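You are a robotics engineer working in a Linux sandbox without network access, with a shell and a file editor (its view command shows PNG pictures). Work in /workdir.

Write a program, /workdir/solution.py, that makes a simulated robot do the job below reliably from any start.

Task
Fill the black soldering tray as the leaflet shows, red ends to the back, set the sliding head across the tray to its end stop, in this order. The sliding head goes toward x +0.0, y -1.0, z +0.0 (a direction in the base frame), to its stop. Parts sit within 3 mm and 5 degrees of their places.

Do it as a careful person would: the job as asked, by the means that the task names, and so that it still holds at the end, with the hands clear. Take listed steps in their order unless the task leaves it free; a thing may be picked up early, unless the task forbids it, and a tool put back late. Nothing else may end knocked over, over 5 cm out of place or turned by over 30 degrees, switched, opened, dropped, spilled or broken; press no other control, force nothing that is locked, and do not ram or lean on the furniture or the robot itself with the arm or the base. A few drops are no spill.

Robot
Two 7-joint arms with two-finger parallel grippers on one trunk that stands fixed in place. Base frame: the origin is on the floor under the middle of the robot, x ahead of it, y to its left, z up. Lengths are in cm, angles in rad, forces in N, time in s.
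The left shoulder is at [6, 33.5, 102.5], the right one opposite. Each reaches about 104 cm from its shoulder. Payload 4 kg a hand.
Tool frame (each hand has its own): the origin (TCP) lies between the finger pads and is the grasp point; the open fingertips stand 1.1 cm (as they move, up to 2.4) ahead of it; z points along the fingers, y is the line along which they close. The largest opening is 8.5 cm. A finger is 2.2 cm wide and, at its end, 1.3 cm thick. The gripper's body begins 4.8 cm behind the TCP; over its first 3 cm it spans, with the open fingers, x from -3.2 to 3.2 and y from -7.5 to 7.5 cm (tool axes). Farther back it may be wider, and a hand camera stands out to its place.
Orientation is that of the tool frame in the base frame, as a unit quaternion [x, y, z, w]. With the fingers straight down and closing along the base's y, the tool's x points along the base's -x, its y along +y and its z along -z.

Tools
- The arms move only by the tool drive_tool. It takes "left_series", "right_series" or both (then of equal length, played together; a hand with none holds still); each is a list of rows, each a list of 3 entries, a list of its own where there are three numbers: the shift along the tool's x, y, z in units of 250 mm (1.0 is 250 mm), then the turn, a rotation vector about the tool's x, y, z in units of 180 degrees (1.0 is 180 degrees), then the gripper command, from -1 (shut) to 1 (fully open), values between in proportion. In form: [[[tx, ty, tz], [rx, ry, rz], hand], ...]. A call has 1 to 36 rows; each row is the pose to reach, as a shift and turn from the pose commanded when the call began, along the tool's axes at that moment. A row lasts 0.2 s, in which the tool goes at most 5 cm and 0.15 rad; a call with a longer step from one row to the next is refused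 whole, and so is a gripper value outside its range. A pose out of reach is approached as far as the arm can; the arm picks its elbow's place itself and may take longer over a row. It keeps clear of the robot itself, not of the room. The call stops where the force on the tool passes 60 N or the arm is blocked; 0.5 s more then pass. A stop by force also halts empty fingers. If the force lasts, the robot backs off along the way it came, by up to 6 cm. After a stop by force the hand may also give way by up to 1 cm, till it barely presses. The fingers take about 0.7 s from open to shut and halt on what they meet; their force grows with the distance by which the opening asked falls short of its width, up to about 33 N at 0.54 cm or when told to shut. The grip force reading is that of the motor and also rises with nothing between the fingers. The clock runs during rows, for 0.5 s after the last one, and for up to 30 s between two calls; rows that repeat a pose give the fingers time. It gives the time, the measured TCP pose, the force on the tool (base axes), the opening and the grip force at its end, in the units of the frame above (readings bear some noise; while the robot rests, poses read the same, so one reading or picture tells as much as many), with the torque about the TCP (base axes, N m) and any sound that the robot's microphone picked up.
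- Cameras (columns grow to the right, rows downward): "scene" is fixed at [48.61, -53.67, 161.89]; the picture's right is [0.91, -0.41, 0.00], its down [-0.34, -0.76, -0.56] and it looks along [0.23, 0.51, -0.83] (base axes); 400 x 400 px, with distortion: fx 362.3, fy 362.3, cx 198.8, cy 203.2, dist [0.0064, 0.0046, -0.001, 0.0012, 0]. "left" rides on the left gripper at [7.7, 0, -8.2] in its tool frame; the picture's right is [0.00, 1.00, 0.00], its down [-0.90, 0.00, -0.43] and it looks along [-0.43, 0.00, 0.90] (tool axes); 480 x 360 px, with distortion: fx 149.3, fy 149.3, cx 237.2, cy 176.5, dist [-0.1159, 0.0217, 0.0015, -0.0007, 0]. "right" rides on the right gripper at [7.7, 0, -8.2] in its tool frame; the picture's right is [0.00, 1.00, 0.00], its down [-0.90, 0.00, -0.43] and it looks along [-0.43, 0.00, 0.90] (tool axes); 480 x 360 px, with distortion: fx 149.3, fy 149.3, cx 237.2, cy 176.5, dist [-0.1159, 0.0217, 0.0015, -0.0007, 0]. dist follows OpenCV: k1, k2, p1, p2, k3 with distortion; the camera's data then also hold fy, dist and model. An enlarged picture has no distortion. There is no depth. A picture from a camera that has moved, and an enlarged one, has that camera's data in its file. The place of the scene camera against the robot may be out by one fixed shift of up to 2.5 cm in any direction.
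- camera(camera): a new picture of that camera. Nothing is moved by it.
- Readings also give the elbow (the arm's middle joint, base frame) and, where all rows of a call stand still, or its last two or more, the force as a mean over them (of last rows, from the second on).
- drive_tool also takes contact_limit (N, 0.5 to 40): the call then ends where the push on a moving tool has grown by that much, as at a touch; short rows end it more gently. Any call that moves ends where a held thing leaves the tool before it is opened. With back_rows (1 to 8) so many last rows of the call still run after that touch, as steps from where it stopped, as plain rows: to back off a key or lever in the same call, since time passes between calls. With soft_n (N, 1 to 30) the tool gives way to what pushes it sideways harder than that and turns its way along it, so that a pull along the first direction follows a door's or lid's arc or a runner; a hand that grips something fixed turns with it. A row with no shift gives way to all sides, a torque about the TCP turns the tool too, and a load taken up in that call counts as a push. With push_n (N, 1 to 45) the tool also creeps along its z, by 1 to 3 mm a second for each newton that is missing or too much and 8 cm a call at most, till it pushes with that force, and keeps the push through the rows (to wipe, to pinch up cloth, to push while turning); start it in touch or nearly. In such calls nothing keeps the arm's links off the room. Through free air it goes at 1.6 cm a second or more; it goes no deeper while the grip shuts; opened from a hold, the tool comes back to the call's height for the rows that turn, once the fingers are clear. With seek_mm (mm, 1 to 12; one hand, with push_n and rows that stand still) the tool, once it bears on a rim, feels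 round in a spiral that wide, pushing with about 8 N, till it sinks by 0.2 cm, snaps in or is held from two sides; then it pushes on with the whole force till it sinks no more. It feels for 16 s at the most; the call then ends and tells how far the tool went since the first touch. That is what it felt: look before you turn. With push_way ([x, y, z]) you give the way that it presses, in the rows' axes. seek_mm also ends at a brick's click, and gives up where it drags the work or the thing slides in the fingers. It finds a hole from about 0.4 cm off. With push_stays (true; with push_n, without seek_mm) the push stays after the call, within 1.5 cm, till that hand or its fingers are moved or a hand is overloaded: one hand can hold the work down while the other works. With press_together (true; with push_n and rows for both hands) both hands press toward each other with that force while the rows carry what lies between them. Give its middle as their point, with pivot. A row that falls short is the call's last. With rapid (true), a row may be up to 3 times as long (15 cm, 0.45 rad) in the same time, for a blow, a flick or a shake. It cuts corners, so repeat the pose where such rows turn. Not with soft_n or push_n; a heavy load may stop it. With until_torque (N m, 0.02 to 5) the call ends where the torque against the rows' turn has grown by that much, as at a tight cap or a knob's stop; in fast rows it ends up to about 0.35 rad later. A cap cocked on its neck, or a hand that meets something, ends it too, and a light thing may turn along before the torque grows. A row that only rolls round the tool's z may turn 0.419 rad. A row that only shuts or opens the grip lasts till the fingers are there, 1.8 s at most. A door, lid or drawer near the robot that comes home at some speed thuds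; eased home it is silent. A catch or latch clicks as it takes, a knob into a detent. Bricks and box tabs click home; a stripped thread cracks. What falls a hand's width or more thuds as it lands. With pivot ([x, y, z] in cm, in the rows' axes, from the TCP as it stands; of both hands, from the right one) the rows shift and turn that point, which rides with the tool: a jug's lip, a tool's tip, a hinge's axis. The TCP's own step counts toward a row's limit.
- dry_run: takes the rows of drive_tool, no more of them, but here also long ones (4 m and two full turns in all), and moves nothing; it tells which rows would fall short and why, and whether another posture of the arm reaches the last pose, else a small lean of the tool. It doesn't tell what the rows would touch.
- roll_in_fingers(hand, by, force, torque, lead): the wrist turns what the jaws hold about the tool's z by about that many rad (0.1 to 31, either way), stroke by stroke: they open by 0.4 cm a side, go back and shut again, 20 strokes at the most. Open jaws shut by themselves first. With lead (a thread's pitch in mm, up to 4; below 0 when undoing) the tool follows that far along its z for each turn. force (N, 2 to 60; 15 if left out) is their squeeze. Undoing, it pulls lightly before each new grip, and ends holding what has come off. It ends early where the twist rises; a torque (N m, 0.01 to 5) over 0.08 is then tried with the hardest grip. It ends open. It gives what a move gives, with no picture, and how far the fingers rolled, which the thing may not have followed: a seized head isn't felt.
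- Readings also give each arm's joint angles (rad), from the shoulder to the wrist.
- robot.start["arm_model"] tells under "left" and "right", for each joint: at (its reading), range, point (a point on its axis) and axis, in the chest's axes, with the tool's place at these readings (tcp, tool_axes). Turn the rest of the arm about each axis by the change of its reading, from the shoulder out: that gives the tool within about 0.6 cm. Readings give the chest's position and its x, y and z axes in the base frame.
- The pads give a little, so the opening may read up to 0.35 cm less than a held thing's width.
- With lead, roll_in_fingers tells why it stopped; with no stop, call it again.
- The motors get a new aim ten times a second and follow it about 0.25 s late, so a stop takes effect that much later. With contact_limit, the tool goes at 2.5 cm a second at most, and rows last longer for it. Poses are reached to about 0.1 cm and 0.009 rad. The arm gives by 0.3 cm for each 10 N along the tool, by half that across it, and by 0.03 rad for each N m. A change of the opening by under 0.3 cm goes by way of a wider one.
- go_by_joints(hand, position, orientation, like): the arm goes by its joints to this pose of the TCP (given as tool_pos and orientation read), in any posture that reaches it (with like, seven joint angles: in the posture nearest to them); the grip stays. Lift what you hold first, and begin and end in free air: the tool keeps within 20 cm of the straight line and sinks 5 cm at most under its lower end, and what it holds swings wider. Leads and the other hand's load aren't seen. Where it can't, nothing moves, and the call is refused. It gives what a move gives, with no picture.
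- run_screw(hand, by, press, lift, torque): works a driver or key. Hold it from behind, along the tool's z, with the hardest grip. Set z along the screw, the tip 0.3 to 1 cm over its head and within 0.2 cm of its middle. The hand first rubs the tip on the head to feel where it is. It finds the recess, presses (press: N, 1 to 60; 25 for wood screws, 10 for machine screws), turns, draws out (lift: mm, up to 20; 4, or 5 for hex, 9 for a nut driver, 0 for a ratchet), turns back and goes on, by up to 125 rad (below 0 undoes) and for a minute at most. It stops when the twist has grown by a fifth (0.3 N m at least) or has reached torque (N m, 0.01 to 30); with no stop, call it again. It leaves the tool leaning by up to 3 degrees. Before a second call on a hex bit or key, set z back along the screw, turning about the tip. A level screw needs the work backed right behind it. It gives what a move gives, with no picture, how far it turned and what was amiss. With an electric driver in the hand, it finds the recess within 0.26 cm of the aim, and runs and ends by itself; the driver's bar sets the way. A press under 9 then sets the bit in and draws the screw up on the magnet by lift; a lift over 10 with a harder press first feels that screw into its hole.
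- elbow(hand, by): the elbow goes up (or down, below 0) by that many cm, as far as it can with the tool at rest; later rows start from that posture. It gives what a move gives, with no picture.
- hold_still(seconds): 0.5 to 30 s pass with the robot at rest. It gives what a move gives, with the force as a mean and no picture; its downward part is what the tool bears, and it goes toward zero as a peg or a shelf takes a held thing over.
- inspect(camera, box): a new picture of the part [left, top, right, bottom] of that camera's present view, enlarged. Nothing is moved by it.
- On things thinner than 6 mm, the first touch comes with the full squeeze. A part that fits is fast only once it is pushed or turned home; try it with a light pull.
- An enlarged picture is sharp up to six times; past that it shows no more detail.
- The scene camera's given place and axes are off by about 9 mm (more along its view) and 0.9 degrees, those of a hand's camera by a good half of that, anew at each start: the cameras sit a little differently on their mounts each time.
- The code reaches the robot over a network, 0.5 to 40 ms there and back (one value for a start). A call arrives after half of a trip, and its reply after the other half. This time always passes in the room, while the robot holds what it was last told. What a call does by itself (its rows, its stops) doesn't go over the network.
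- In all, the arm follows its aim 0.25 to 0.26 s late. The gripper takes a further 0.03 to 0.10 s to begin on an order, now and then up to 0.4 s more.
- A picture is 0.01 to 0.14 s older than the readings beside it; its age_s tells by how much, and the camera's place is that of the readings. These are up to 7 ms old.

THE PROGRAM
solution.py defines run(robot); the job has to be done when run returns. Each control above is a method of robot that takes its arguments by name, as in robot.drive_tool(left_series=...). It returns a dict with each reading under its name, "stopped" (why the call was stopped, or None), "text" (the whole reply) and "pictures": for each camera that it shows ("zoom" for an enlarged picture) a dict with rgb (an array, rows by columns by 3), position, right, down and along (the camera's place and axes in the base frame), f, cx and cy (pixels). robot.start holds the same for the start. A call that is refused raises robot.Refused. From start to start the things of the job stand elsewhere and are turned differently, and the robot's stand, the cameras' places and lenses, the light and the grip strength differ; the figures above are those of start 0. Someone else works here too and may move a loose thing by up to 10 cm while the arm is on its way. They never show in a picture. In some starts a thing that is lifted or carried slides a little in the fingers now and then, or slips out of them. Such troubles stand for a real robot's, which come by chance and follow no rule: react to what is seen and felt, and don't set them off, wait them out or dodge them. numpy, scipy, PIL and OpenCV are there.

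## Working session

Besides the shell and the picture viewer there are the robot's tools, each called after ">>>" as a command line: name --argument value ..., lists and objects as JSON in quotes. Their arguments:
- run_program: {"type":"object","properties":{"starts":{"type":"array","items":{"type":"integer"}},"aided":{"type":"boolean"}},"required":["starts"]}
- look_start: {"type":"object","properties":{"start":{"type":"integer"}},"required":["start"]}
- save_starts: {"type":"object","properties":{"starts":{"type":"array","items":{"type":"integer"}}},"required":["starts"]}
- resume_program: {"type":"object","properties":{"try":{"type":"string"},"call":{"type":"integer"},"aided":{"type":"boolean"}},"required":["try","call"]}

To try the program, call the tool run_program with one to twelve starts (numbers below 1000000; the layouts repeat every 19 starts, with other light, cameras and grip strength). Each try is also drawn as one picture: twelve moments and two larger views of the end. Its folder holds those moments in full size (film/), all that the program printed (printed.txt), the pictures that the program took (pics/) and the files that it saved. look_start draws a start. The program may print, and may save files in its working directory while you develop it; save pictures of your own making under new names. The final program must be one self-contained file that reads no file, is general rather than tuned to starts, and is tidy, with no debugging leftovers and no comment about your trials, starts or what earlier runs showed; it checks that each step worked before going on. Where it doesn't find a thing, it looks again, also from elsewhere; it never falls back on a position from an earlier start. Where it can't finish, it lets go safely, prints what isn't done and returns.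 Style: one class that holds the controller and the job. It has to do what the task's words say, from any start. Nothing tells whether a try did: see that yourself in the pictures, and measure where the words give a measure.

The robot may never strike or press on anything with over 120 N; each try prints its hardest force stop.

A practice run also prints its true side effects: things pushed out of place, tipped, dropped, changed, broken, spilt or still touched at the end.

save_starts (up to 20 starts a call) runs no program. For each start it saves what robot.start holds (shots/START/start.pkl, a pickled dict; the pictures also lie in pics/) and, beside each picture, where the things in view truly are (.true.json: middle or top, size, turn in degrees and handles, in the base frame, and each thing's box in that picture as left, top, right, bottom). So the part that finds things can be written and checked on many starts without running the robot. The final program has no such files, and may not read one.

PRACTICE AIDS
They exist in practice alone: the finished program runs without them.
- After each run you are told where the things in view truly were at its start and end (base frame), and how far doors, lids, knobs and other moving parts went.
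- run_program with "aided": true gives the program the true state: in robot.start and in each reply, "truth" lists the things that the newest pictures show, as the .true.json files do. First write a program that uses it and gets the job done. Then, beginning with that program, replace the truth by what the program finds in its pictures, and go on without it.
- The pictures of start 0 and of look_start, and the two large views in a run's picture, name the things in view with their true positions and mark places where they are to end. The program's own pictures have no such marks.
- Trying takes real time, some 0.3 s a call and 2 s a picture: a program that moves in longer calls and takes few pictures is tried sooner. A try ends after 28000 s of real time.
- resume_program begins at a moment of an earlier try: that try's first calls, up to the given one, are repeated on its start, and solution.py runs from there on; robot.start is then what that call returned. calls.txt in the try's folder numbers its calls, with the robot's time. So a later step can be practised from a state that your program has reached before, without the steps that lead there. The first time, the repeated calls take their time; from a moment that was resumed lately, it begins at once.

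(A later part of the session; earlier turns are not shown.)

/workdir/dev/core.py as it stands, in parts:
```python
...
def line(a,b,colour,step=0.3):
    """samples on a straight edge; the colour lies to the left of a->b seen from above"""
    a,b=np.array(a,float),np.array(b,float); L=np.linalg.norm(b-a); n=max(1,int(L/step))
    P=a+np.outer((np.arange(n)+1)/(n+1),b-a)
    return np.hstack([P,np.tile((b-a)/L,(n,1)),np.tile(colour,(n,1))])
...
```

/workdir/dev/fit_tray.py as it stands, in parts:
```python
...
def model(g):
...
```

View /tmp/a.png

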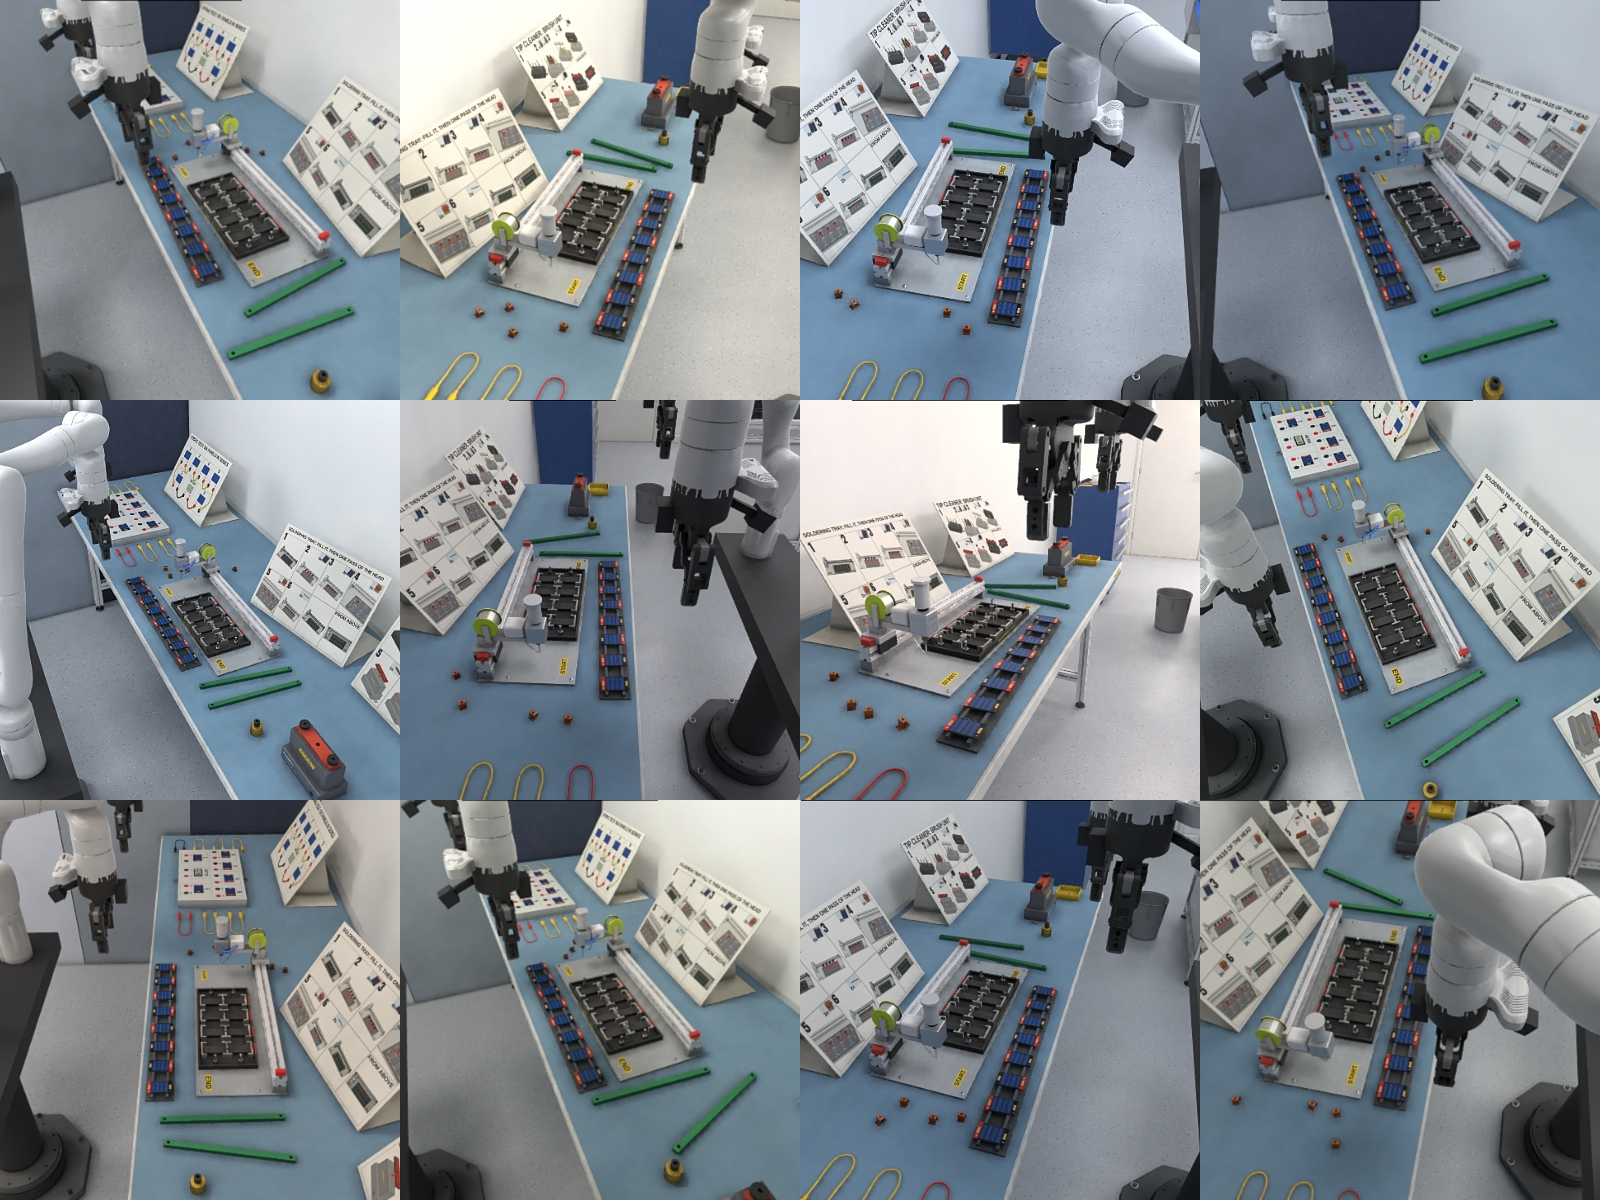

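```bash
mkdir -p /workdir/dev/src; cd /workdir/dev/src; cat > a_geometry.py <<'E'
"""Fill the soldering tray as the leaflet shows, then slide the head to its end stop.

Lengths are in cm, poses are 4x4 matrices, and a box is [x0, x1, y0, y1, z0, z1].
Things are measured by fitting models of their edges to the hand cameras' pictures.
"""
from itertools import product
from types import SimpleNamespace as Record

import cv2
import numpy as np
from numpy.linalg import inv, norm
from scipy.optimize import least_squares
from scipy.spatial.transform import Rotation


# ---------------------------------------------------------------- geometry

def frame(position=(0, 0, 0), turn=(0, 0, 0)):
    pose = np.eye(4)
    pose[:3, :3] = Rotation.from_rotvec(turn).as_matrix()
    pose[:3, 3] = position
    return pose


def twist(pose):
    """The shift and the rotation vector of a pose, as six numbers."""
    return np.r_[pose[:3, 3], Rotation.from_matrix(pose[:3, :3]).as_rotvec()]


def flat(position=(0, 0, 0), yaw=0.0):
    return frame(position, (0, 0, np.radians(yaw)))


def leaning(position, yaw, lean):
    """A tool pose whose fingers lean from straight down toward the camera's side."""
    return flat(position, yaw) @ frame(turn=(0, -np.radians(lean), 0)) @ frame(turn=(np.pi, 0, 0))


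def shifted(pose, shift):
    return frame(shift) @ pose


def carry(pose, points):
    return np.asarray(points, float) @ pose[:3, :3].T + pose[:3, 3]


def unit(vectors):
    return vectors / (norm(vectors, axis=-1, keepdims=True) + 1e-12)


def distance(a, b):
    return norm(a[:3, 3] - b[:3, 3])


def angle(a, b):
    return np.degrees(norm(twist(inv(a) @ b)[3:]))


def mirrored(boxes, axis):
    boxes = np.array(boxes, float)
    other = boxes.copy()
    other[:, [2 * axis, 2 * axis + 1]] = -boxes[:, [2 * axis + 1, 2 * axis]]
    return np.vstack([boxes, other])


def crosses(start, ends, boxes):
    """Which of the lines from one start to many ends pass through a box."""
    way = (ends - start)[:, None] + 1e-9
    a, b = (boxes[:, 0::2] - start) / way, (boxes[:, 1::2] - start) / way
    return (np.minimum(a, b).max(2).clip(min=0) < np.maximum(a, b).min(2).clip(max=1)).any(1)


def gap(points, boxes, horizon=3.0):
    """The least distance from points to boxes, below zero where one lies inside."""
    near = ((boxes[:, 0::2] < points.max(0) + horizon) & (boxes[:, 1::2] > points.min(0) - horizon)).all(1)
    if not near.any():
        return horizon
    out = np.maximum(boxes[near, 0::2] - points[:, None], points[:, None] - boxes[near, 1::2])
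    return min(horizon, (norm(out.clip(min=0), axis=2) + out.max(2).clip(max=0)).min())


def skin(box, step):
    """Points spread over the faces of a box."""
    axes = [np.linspace(a, b, int(np.ceil((b - a) / step)) + 1) for a, b in zip(box[0::2], box[1::2])]
    points = np.array(list(product(*axes)))
    return points[(np.isclose(points, box[0::2]) | np.isclose(points, box[1::2])).any(1)]


E
cat > b_models.py <<'E'
# ---------------------------------------------------------------- edge models
# An edge sample is [point, tangent, face normal, colour, outline]. The colour (weights of log RGB)
# is stronger on the tangent's left. An outline counts only where it is seen against the background.

LIGHT, DARK = (1 / 3, 1 / 3, 1 / 3), (-1 / 3, -1 / 3, -1 / 3)
RED, GREEN, BLUE, COPPER = (1, -1, 0), (-.5, 1, -.5), (-1, 0, 1), (1, 0, -1)
GOLD = (0, 1, 0)


def polygon(corners, colour, step, outline=False):
    corners = np.array(corners, float)
    following = np.roll(corners, -1, 0)
    normal = unit(np.cross(corners, following).sum(0))
    rows = []
    for a, b in zip(corners, following):
        count = max(1, round(norm(b - a) / step))
        rows += [[*(a + (b - a) * (k + .5) / count), *unit(b - a), *normal, *colour, outline] for k in range(count)]
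    return np.array(rows)


def rectangle(x0, x1, y0, y1, z, colour, step, outline=False):
    return polygon([(x0, y0, z), (x1, y0, z), (x1, y1, z), (x0, y1, z)], colour, step, outline)


def circle(centre, radius, colour, count=12, outline=False):
    turns = np.arange(count) * 2 * np.pi / count
    ring = np.c_[np.cos(turns), np.sin(turns), 0 * turns] * radius / np.cos(np.pi / count)
    return polygon(centre + ring, colour, np.inf, outline)


def silhouette(boxes, colour, step):
    """The outlines of all faces of some boxes."""
    faces = []
    for box, axis, side in product(boxes, range(3), (0, 1)):
        ring = [(side, 0, 0), (side, 1, 0), (side, 1, 1), (side, 0, 1)][::1 if side else -1]
        corners = [[box[2 * k + end] for k, end in enumerate(np.roll(corner, axis))] for corner in ring]
        faces.append(polygon(corners, colour, step, True))
    return np.vstack(faces)


COLUMNS, ROWS, POSTS = (9.3, 3.1, -3.1, -9.3), (3.16, -3.16), (13.1, -13.1)
BENCH = -2.5


def tray_model():
    """The tray, with its origin in the middle, level with the tops of the fences."""
    quarter = [(0, .2, 0, 1.86), (0, 1.2, 1.86, 2.26), (5.12, 6.52, 1.86, 2.26), (6.12, 6.52, 0, 1.86)]
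    column = mirrored(mirrored([(*piece, -1.5, 0) for piece in quarter], 0), 1)
    fences = np.vstack([column + (0, 0, y, y, 0, 0) for y in COLUMNS])
    rim = mirrored(mirrored([(6.9, 7.39, 0, 14.98, -2, -.36), (0, 7.39, 14.5, 14.98, -2, -.36)], 0), 1)
    pins = [box for y in COLUMNS for box in ((-.2, .2, y - .7, y + .7, 0, .85), (-.18, .18, y - .18, y + .18, 0, 1.65))]
    posts = [(x - .3, x + .3, y - .3, y + .3, -.2, 1.65) for x, y in product(ROWS, POSTS)]
    edges = [rectangle(*box[:4], 0, LIGHT, .35, True) for box in fences]
    edges += [rectangle(6.9, 7.39, y - 1.88, y + 1.88, -.36, RED, .35) for y in COLUMNS]
    for x, y in product(ROWS, POSTS):
        edges += [circle((x, y, -.245), .595, LIGHT), circle((x, y, 1.52), .3, LIGHT, 8)]
    border = rectangle(-7.39, 7.39, -14.98, 14.98, -.36, DARK, .8, True)
    return Record(edges=np.vstack(edges + [border]), boxes=np.vstack([fences, rim, pins, posts]), border=border)


def panel_model():
    """A panel, with its red end toward +x."""
    edges = [rectangle(2.12, 2.9, -1.8, 1.8, .15, RED, .3), rectangle(-2.05, 2.05, -1.62, 1.62, .15, BLUE, .4)]
    edges += [rectangle(x - .25, x + .25, -.67, .67, .15, GOLD, .17) for x in (2.52, -2.52)]
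    return Record(name="panel", half=np.array([2.9, 1.8, .15]), edges=np.vstack(edges),
                  boxes=np.array([[-2.9, 2.9, -1.8, 1.8, -.15, .15]]), colour=BLUE, turns=(0,))


def link_model():
    """A link: a bridge on two feet, with its channel along x."""
    boxes = np.vstack([[(-.7, .7, -.43, .43, .55, .7)],
                       mirrored([(-.7, .7, .3, .43, -.7, .7), (-.7, .7, .3, .95, -.7, -.55)], 1)])
    edges = [silhouette(boxes, COPPER, .15), circle((0, 0, .7), .27, DARK, 16)]
    return Record(name="link", half=np.array([.7, .95, .7]), edges=np.vstack(edges), boxes=boxes,
                  colour=COPPER, turns=(90, -90))


def bar_model():
    """A hold-down bar, lying along x, with a hole near each end."""
    boxes = np.array([[-14.1, 14.1, -.7, .7, -.6, .6]])
    holes = [circle((x, 0, .6), .4, DARK, 20) for x in POSTS]
    return Record(name="bar", half=np.array([14.1, .7, .6]), edges=np.vstack([silhouette(boxes, GREEN, .4), *holes]),
                  boxes=boxes, colour=GREEN, turns=(90, -90))


TRAY, PANEL, LINK, BAR = tray_model(), panel_model(), link_model(), bar_model()

# The rail with its stops, and the sliding head at the start of its way, in the tray's frame.
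RAIL = np.array([(10, 13, -24, 27.5, -2.1, 3.3), (9.5, 13.5, -24, -21.6, -2.1, 5.2), (9.5, 13.5, 25.6, 28, -2.1, 5.2)])
HEAD = np.array([(9.1, 13.8, 20.4, 25.6, -.3, 5), (9.5, 13, 21.5, 24.5, 5, 9), (-1.8, 13, 21.2, 24.8, 7.1, 11.7),
                 (7.6, 12.6, 21, 25, 8.8, 13.8), (-1.5, 1.5, 21.5, 24.5, 11.5, 17.5), (-1.5, 4.5, 21, 25.5, 1.6, 7.1)])


# ---------------------------------------------------------------- the gripper

HANDS = ("left", "right")
SIDE = {"left": 1, "right": -1}
SHOULDER, WRIST, REACH = np.array([6, 33.5, 102.5]), 30.95, 72.6
FULL_OPENING = 8.5
MOUNT = frame((7.7, 0, -8.2), (0, -np.arctan2(.43, .9), 0)) @ flat(yaw=90)


def fingertip(opening):
    """How far the fingertips stand ahead of the TCP."""
    return np.sqrt(33.05 - (opening / 2 - .57) ** 2) - 3.3


def gripper_boxes(opening):
    """Pads, finger links, body and cameras in the tool's frame."""
    y, z = opening / 2, fingertip(opening)
    fingers = [(-1.1, 1.1, y, y + .8, z - 3.75, z), (-.8, .8, y, y + 1.3, z - 3.75, z - .45),
               (-1.35, 1.35, y, y + 2, z - 4.6, z - 3.3), (-1.95, 1.95, y * .8, y + 1.4, z - 7, z - 3.9),
               (-1.35, 1.35, y, y + 3.5, z - 6.2, z - 4.4), (-1.35, 1.35, 1, max(y + 3.3, 6.3), -9, z - 6.2)]
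    body = [(-3.2, 3.2, -2, 2, -9, -6.3), (-2, 2, -3.8, 3.8, -9, -6.3), (-5.5, -3.5, -1.5, 1.5, -11, -6)]
    return np.vstack([mirrored(fingers, 1), body])


def gripper_skin(opening):
    """Points on the hand and the wrist, in the tool's frame."""
    turns = np.arange(20) * np.pi / 10
    rings = [np.c_[r * np.cos(turns), r * np.sin(turns), z + 0 * turns]
             for z, r in [(-9, 4), (-11, 4.2), (-13, 4.2)] + [(z, 4.7) for z in range(-15, -37, -2)]]
    boxes = gripper_boxes(opening)
    cameras = [(5, 10.3, -2.3, 2.3, -12, -7), (4, 9.5, -4.5, 4.5, -18, -14)]
    return np.vstack(rings + [skin(box, .6 if box[1] < 1.2 else 1.5) for box in [*boxes, *cameras]])


E
cat > c_vision.py <<'E'
# ---------------------------------------------------------------- pictures

def pixels(view, points):
    seen = carry(view.world, points)
    return view.centre + view.focus * seen[..., :2] / seen[..., 2:].clip(min=.1)


def on_level(view, spots, height):
    """Where the lines of sight through some pixels meet a level plane."""
    rays = np.c_[(np.atleast_2d(spots) - view.centre) / view.focus, np.ones(len(np.atleast_2d(spots)))]
    rays = rays @ view.world[:3, :3]
    return view.eye + rays * (height - view.eye[2]) / rays[:, 2:].clip(max=-1e-3)


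def shades(view, spots, colours):
    """The strength of each row's colour at that row's pixels."""
    spots = spots.astype(np.float32)
    values = cv2.remap(view.image, spots[..., 0], spots[..., 1], cv2.INTER_LINEAR, borderMode=cv2.BORDER_REPLICATE)
    return (values * colours[:, None].astype(np.float32)).sum(2)


def in_sight(view, points, screens=()):
    spots = pixels(view, points)
    seen = ((spots > 3) & (spots < np.array(view.image.shape[1::-1]) - 4)).all(1)
    for pose, boxes in [*view.screens, *screens]:
        seen &= ~crosses(carry(inv(pose), view.eye), carry(inv(pose), points), boxes)
    return seen


def shown_edges(view, model, pose, screens=()):
    """The edge samples of a model that a view should show, and their normals in the picture."""
    eye, edges = carry(inv(pose), view.eye), model.edges
    edges = edges[((eye - edges[:, :3]) * edges[:, 6:9]).sum(1) > 0]
    edges = edges[in_sight(view, carry(pose, edges[:, :3]), screens)]
    points, tangents, normals = edges[:, :3], edges[:, 3:6], edges[:, 6:9]
    beside = points + .02 * np.cross(tangents, normals)
    inner = (edges[:, 12] > 0) & crosses(eye, 2 * beside - eye, model.boxes)
    edges = edges[~inner & ~crosses(eye, points + .02 * normals, model.boxes)]
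    along = unit(pixels(view, carry(pose, edges[:, :3] + .01 * edges[:, 3:6])) - pixels(view, carry(pose, edges[:, :3])))
    return edges, np.c_[-along[:, 1], along[:, 0]]


def scale(view, points):
    """Pixels per cm at some points."""
    return view.focus / np.median(carry(view.world, points)[:, 2])


def sweep(view, model, poses, reach, step, screens=()):
    """The best of some poses, each tried with level shifts, and its score."""
    steps = np.arange(-round(reach / step), round(reach / step) + 1) * step
    shifts = np.array(list(product(steps, steps, [0])))
    best = (poses[0], -1)
    for pose in poses:
        edges, normals = shown_edges(view, model, pose, screens)
        if len(edges) < 8:
            continue
        points = carry(pose, edges[:, :3])
        spots = pixels(view, points[:, None] + shifts)
        across = normals[:, None] * max(1, .7 * step * scale(view, points))
        contrast = shades(view, spots - across, edges[:, 9:12]) - shades(view, spots + across, edges[:, 9:12])
        scores = np.tanh(contrast / .4).mean(0)
        if scores.max() > best[1]:
            best = (shifted(pose, shifts[scores.argmax()]), scores.max())
    return best


def find_edges(view, model, pose, reach, screens):
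    """Where the picture shows each edge sample, searched along its normal."""
    edges, normals = shown_edges(view, model, pose, screens)
    if len(edges) == 0:
        return Record(view=view, points=edges[:, :3], spots=normals, normals=normals, count=0, slack=1)
    points = carry(pose, edges[:, :3])
    spots, density = pixels(view, points), scale(view, points)
    reach = max(2, reach * density)
    offsets = np.arange(-reach - 1, reach + 1.25, .5)
    lines = spots[:, None] + offsets[:, None] * normals[:, None]
    along = 1.5 * normals[:, None, ::-1] * (1, -1)
    profile = sum(shades(view, lines + k * along, edges[:, 9:12]) for k in (-1, 0, 1)) / 3
    slope, offsets = profile[:, :-4] - profile[:, 4:], offsets[2:-2]
    peak = (slope * np.exp(-.5 * (offsets / reach) ** 2)).argmax(1).clip(1, len(offsets) - 2)
    before, top, after = (slope[np.arange(len(edges)), peak + k] for k in (-1, 0, 1))
    found = (top > .06) & (top >= before) & (top >= after)
    offset = offsets[peak] + .5 * ((before - after) / (2 * (before - 2 * top + after) - 1e-9)).clip(-1, 1)
    return Record(view=view, points=edges[found, :3], spots=(spots + offset[:, None] * normals)[found],
                  normals=normals[found], count=len(edges), slack=max(1, .035 * density))


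def fit(views, model, pose, spread, reaches=(.4, .25, .12, .06), screens=()):
    """Fit a model to the edges in some views; gives its pose and the share of its edges that were found.

    The spread tells how far (cm, rad) each of its six freedoms is likely to be from the given pose.
    """
    first, stiffness = pose, 1 / np.array(spread, float) ** 2
    for reach in reaches:
        finds = [find_edges(view, model, pose, reach, screens) for view in views]
        if sum(len(find.points) for find in finds) < 8:
            return first, 0.0

        def misses(at):
            return np.concatenate([((pixels(f.view, carry(at, f.points)) - f.spots) * f.normals).sum(1) / f.slack
                                   for f in finds])

        for _ in range(4):
            miss = misses(pose)
            slopes = np.stack([(misses(pose @ frame(e[:3], e[3:])) - miss) / 1e-4 for e in 1e-4 * np.eye(6)], 1)
            weights = 1 / (1 + (miss / max(.5, 1.5 * np.median(abs(miss)))) ** 2)
            step = -np.linalg.solve(slopes.T @ (slopes * weights[:, None]) + np.diag(stiffness),
                                    slopes.T @ (weights * miss) + stiffness * twist(inv(first) @ pose))
            pose = pose @ frame(step[:3], step[3:])
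    return pose, (abs(miss) < 1).sum() / sum(find.count for find in finds)


E
cat > /workdir/dev/lib.py <<'E'
import glob,pickle,sys,os,time
for _f in sorted(glob.glob('/workdir/dev/src/[a-y]_*.py')): exec(open(_f).read())
np.set_printoptions(suppress=True,precision=3,linewidth=170)
def load(f): return pickle.load(open(f,'rb'))
def show(f,im): cv2.imwrite(f,np.ascontiguousarray(im[:,:,::-1]) if im.ndim==3 else im)
def mkview(pic,tool,mount,opening,hand=None):
    T=tool@mount
    return Record(rgb=pic['rgb'],image=cv2.GaussianBlur(np.log(pic['rgb'].astype(np.float32)+20),(0,0),.7),focus=pic['f'],centre=np.array([pic['cx'],pic['cy']]),world=inv(T),eye=T[:3,3],tool=tool,screens=[(tool,gripper_boxes(opening))],opening=opening,hand=hand)
def oldview(f,mount=None):
    d=load(f); h=d['hand']; r=d['read']
    tool=frame(r[h+'_tool_pos'],Rotation.from_quat(r[h+'_orientation']).as_rotvec())
    return mkview(d['pic'],tool,MOUNT if mount is None else mount,r[h+'_gripper_width'],h)
def overlay(v,P,s=2,col=(255,0,255),im=None,r=20):
    if im is None: im=cv2.resize(v.rgb,None,fx=s,fy=s,interpolation=cv2.INTER_CUBIC)
    for u,w in (pixels(v,P)+.5)*s-.5:
        if abs(u)<5000 and abs(w)<5000: cv2.circle(im,(int(u*16),int(w*16)),r,col,-1,16,4)
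    return im
def draw(v,model,T,s=2,col=(255,0,255),im=None,screens=()):
    e,n=shown_edges(v,model,T,screens); return overlay(v,carry(T,e[:,:3]),s,col,im)
def wire(v,T,boxes,s=2,col=(255,0,255),im=None):
    if im is None: im=cv2.resize(v.rgb,None,fx=s,fy=s,interpolation=cv2.INTER_CUBIC)
    for b in boxes:
        C=np.array(list(product(b[0:2],b[2:4],b[4:6]))); uv=(pixels(v,carry(T,C))+.5)*s-.5
        for i in range(8):
            for k in (1,2,4):
                if not i&k and abs(uv[[i,i|k]]).max()<5000: cv2.line(im,tuple((uv[i]*16).astype(int)),tuple((uv[i|k]*16).astype(int)),col,1,16,4)
    return im
def tile(ims,cols):
    h=max(i.shape[0] for i in ims); w=max(i.shape[1] for i in ims)
    out=np.zeros((h*((len(ims)+cols-1)//cols),w*cols,3),np.uint8)
    for k,i in enumerate(ims): out[k//cols*h:k//cols*h+i.shape[0],k%cols*w:k%cols*w+i.shape[1]]=i
    return out
def yaw(T): return np.degrees(np.arctan2(T[1,0],T[0,0]))
E
cd /workdir; cat > /tmp/t.py <<'E'
exec(open('/workdir/dev/lib.py').read())
print(MOUNT)
M=load('dev/mounts1.pkl'); O=flat((70.5,-2,76.5))
ims=[]
for f in ['005_start1/v0_all','005_start1/v3_all','006_start1/t1_all','005_start1/v0_0']:
    h=load('runs/'+f+'.pkl')['hand']
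    v=oldview('runs/'+f+'.pkl',M[h]); t=time.time()
    T,q=fit([v],TRAY,O,(1,1,1,.05,.05,.05)); print(f,twist(T),q,time.time()-t)
    ims.append(draw(v,TRAY,T))
show('/tmp/a.png',tile(ims,2))
ims=[]
for f in ['m0_all','m1_all','m2_all','m3_all']:
    v=oldview('runs/006_start1/'+f+'.pkl',M['left']); ims.append(wire(v,O,np.vstack([RAIL,HEAD])))
show('/tmp/b.png',tile(ims,2))
ims=[]
for f in ['g0_all','g1_all','g0_0','g1_0']:
    v=oldview('runs/006_start1/'+f+'.pkl',M['left']); r=load('runs/006_start1/'+f+'.pkl')['read']
    tool=frame(r['right_tool_pos'],Rotation.from_quat(r['right_orientation']).as_rotvec())
    ims.append(overlay(v,carry(tool,gripper_skin(r['right_gripper_width'])),r=14))
show('/tmp/c.png',tile(ims,2)); print(len(gripper_skin(3.6)))
E
python3 /tmp/t.py
```

```text
[[ 0.    -0.902 -0.431  7.7  ]
 [ 1.     0.     0.     0.   ]
 [ 0.    -0.431  0.902 -8.2  ]
 [ 0.     0.     0.     1.   ]]
005_start1/v0_all [70.497 -1.939 76.479  0.002  0.003  0.001] 0.820580474934037 0.15726900100708008
005_start1/v3_all [70.483 -1.984 76.502  0.001  0.001  0.003] 0.7385159010600707 0.1291654109954834
006_start1/t1_all [70.52  -1.948 76.292 -0.001 -0.003  0.001] 0.772020725388601 0.14960479736328125
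005_start1/v0_0 [70.46  -1.974 76.617  0.009  0.003  0.001] 0.9230769230769231 0.054616451263427734
1542
```

View /tmp/a.png

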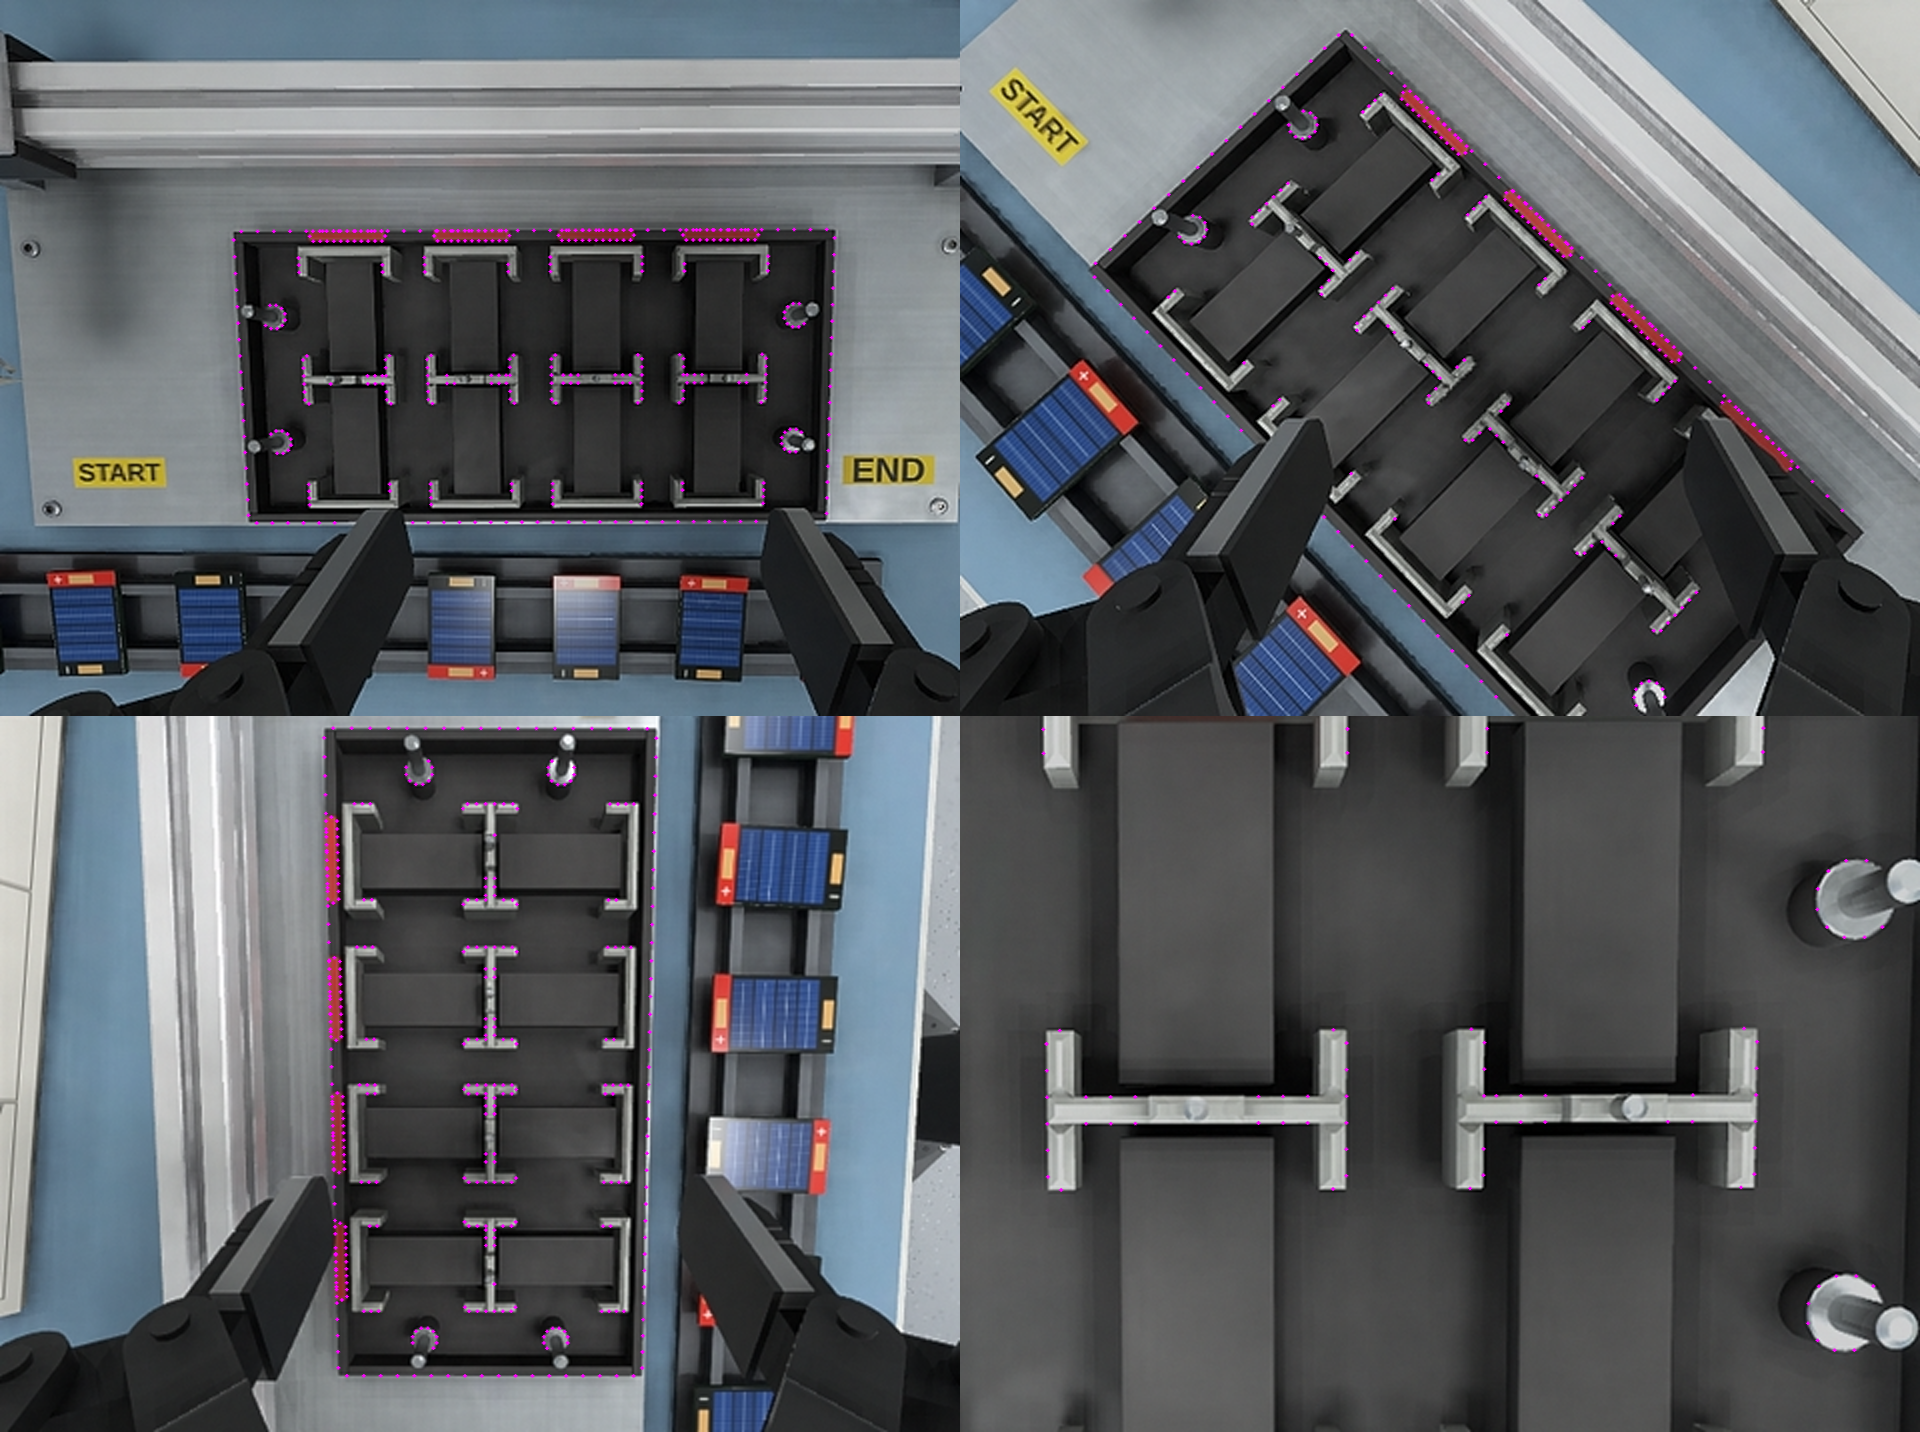

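View /tmp/b.png

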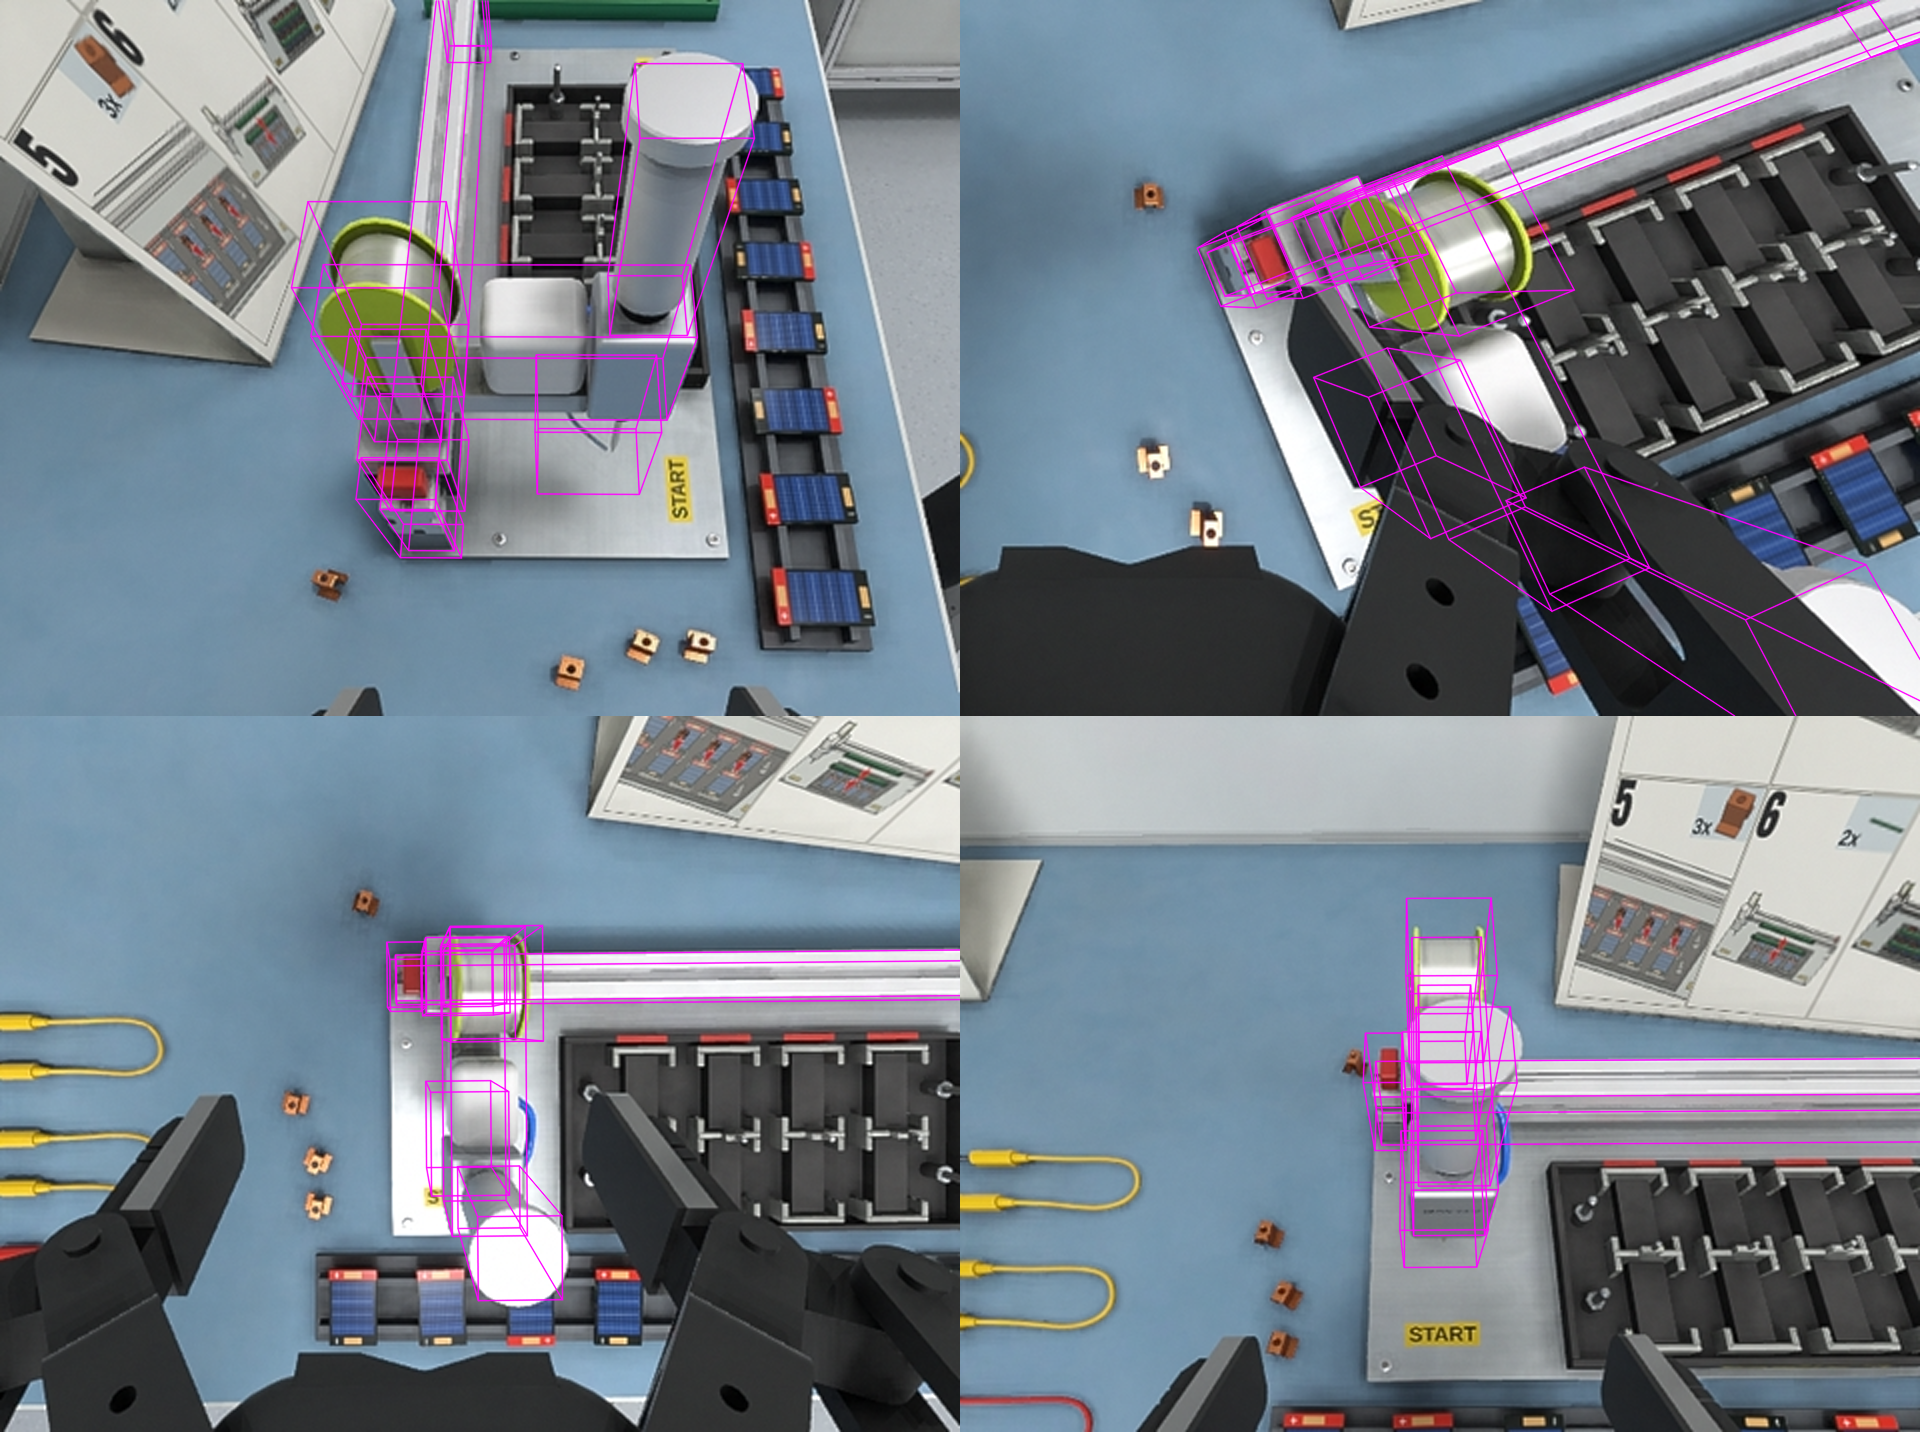

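View /tmp/c.png

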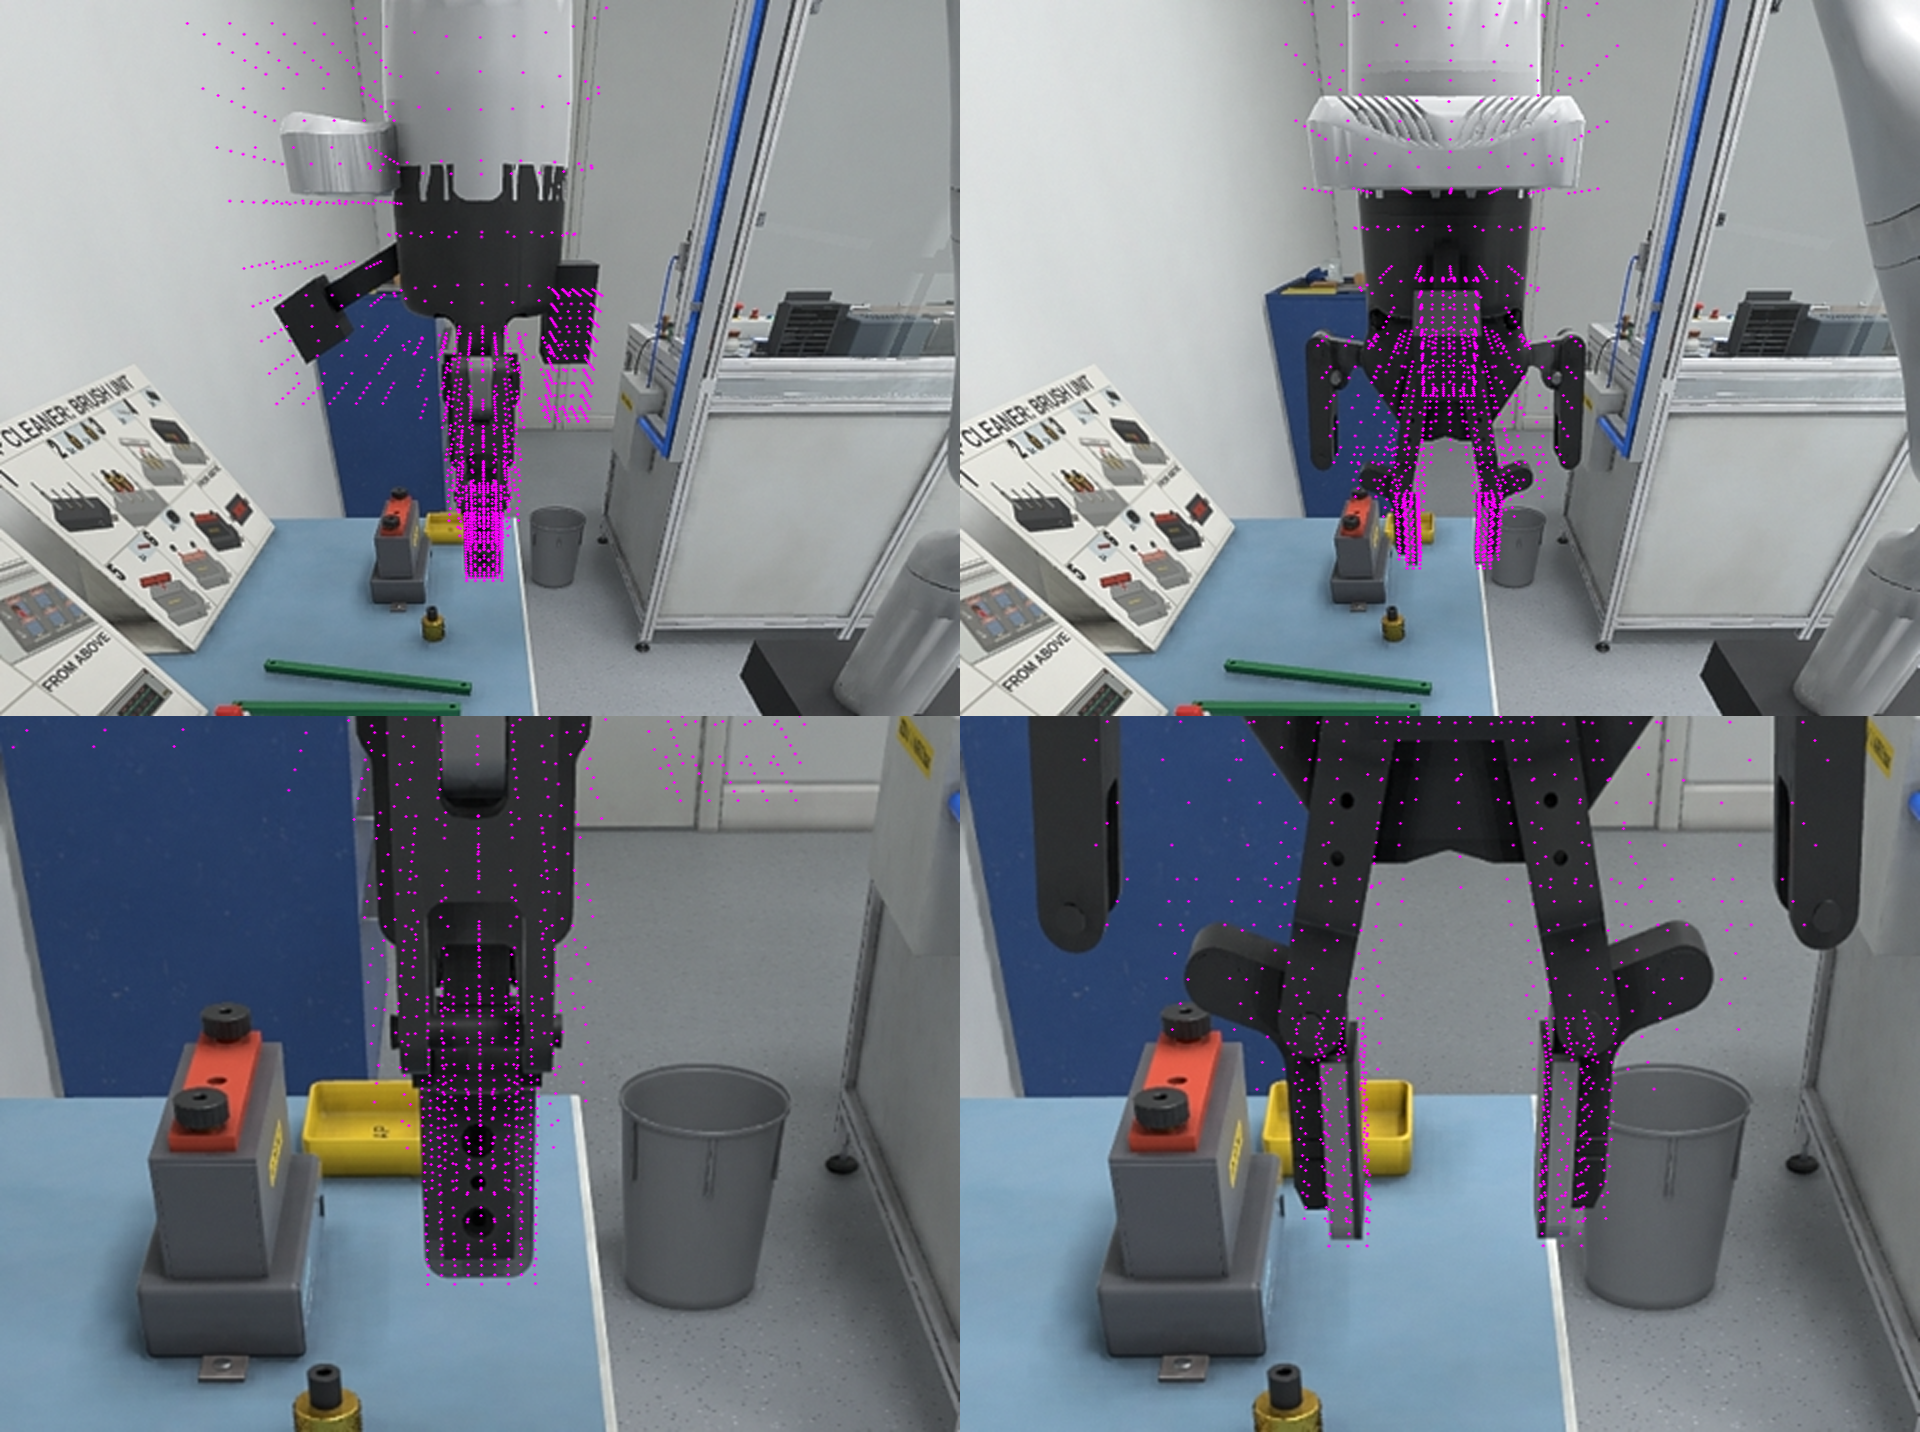

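```bash
cd /workdir; cat >> dev/lib.py <<'E'
def ortho(v,T,x0,x1,y0,y1,res=0.02,step=1):
    X,Y=np.meshgrid(np.arange(x1,x0,-res),np.arange(y1,y0,-res),indexing='ij')
    uv=pixels(v,carry(T,np.stack([X,Y,0*X],-1))).astype(np.float32)
    im=cv2.remap(v.rgb,uv[...,0],uv[...,1],cv2.INTER_CUBIC)
    xs=np.arange(np.floor(x1/step)*step,x0,-step); ys=np.arange(np.floor(y1/step)*step,y0,-step)
    for x in xs:
        r=int(round((x1-x)/res)); cv2.putText(im,f'{x:g}',(2,r+4),0,0.35,(255,0,255))
        for y in ys: cv2.circle(im,(int(round((y1-y)/res)),r),1,(255,0,255),-1)
    for y in ys: cv2.putText(im,f'{y:g}',(int(round((y1-y)/res))-6,12),0,0.35,(255,0,255))
    return im
E
cat > /tmp/t.py <<'E'
exec(open('/workdir/dev/lib.py').read())
M=load('dev/mounts1.pkl'); O=flat((70.5,-2,76.5))
ims=[]
for f,A,rng in [('g0_all',[[0,0,-1],[1,0,0]],(-3,22,-7,11)),('g1_all',[[0,0,-1],[0,1,0]],(-3,22,-9,9)),('g2_0',[[0,0,-1],[0,1,0]],(-3,10,-9,9)),('g3_0',[[0,0,-1],[0,1,0]],(-3,10,-9,9))]:
    v=oldview('runs/006_start1/'+f+'.pkl',M['left']); r=load('runs/006_start1/'+f+'.pkl')['read']
    tool=frame(r['right_tool_pos'],Rotation.from_quat(r['right_orientation']).as_rotvec())
    T=np.eye(4); T[:3,0]=A[0]; T[:3,1]=A[1]
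    ims.append((ortho(v,tool@T,*rng,res=.03)/255.)**.6*255); print(r['right_gripper_width'],carry(inv(tool),v.eye))
show('/tmp/c.png',np.vstack([np.hstack(ims[:2]),np.hstack(ims[2:])]).astype(np.uint8))
E
python3 /tmp/t.py
```

```text
3.68 [ -0.035 -33.825 -13.635]
3.68 [ 33.537   0.217 -13.482]
1.69 [ 33.565   0.227 -13.357]
8.52 [ 33.565   0.227 -13.357]
```

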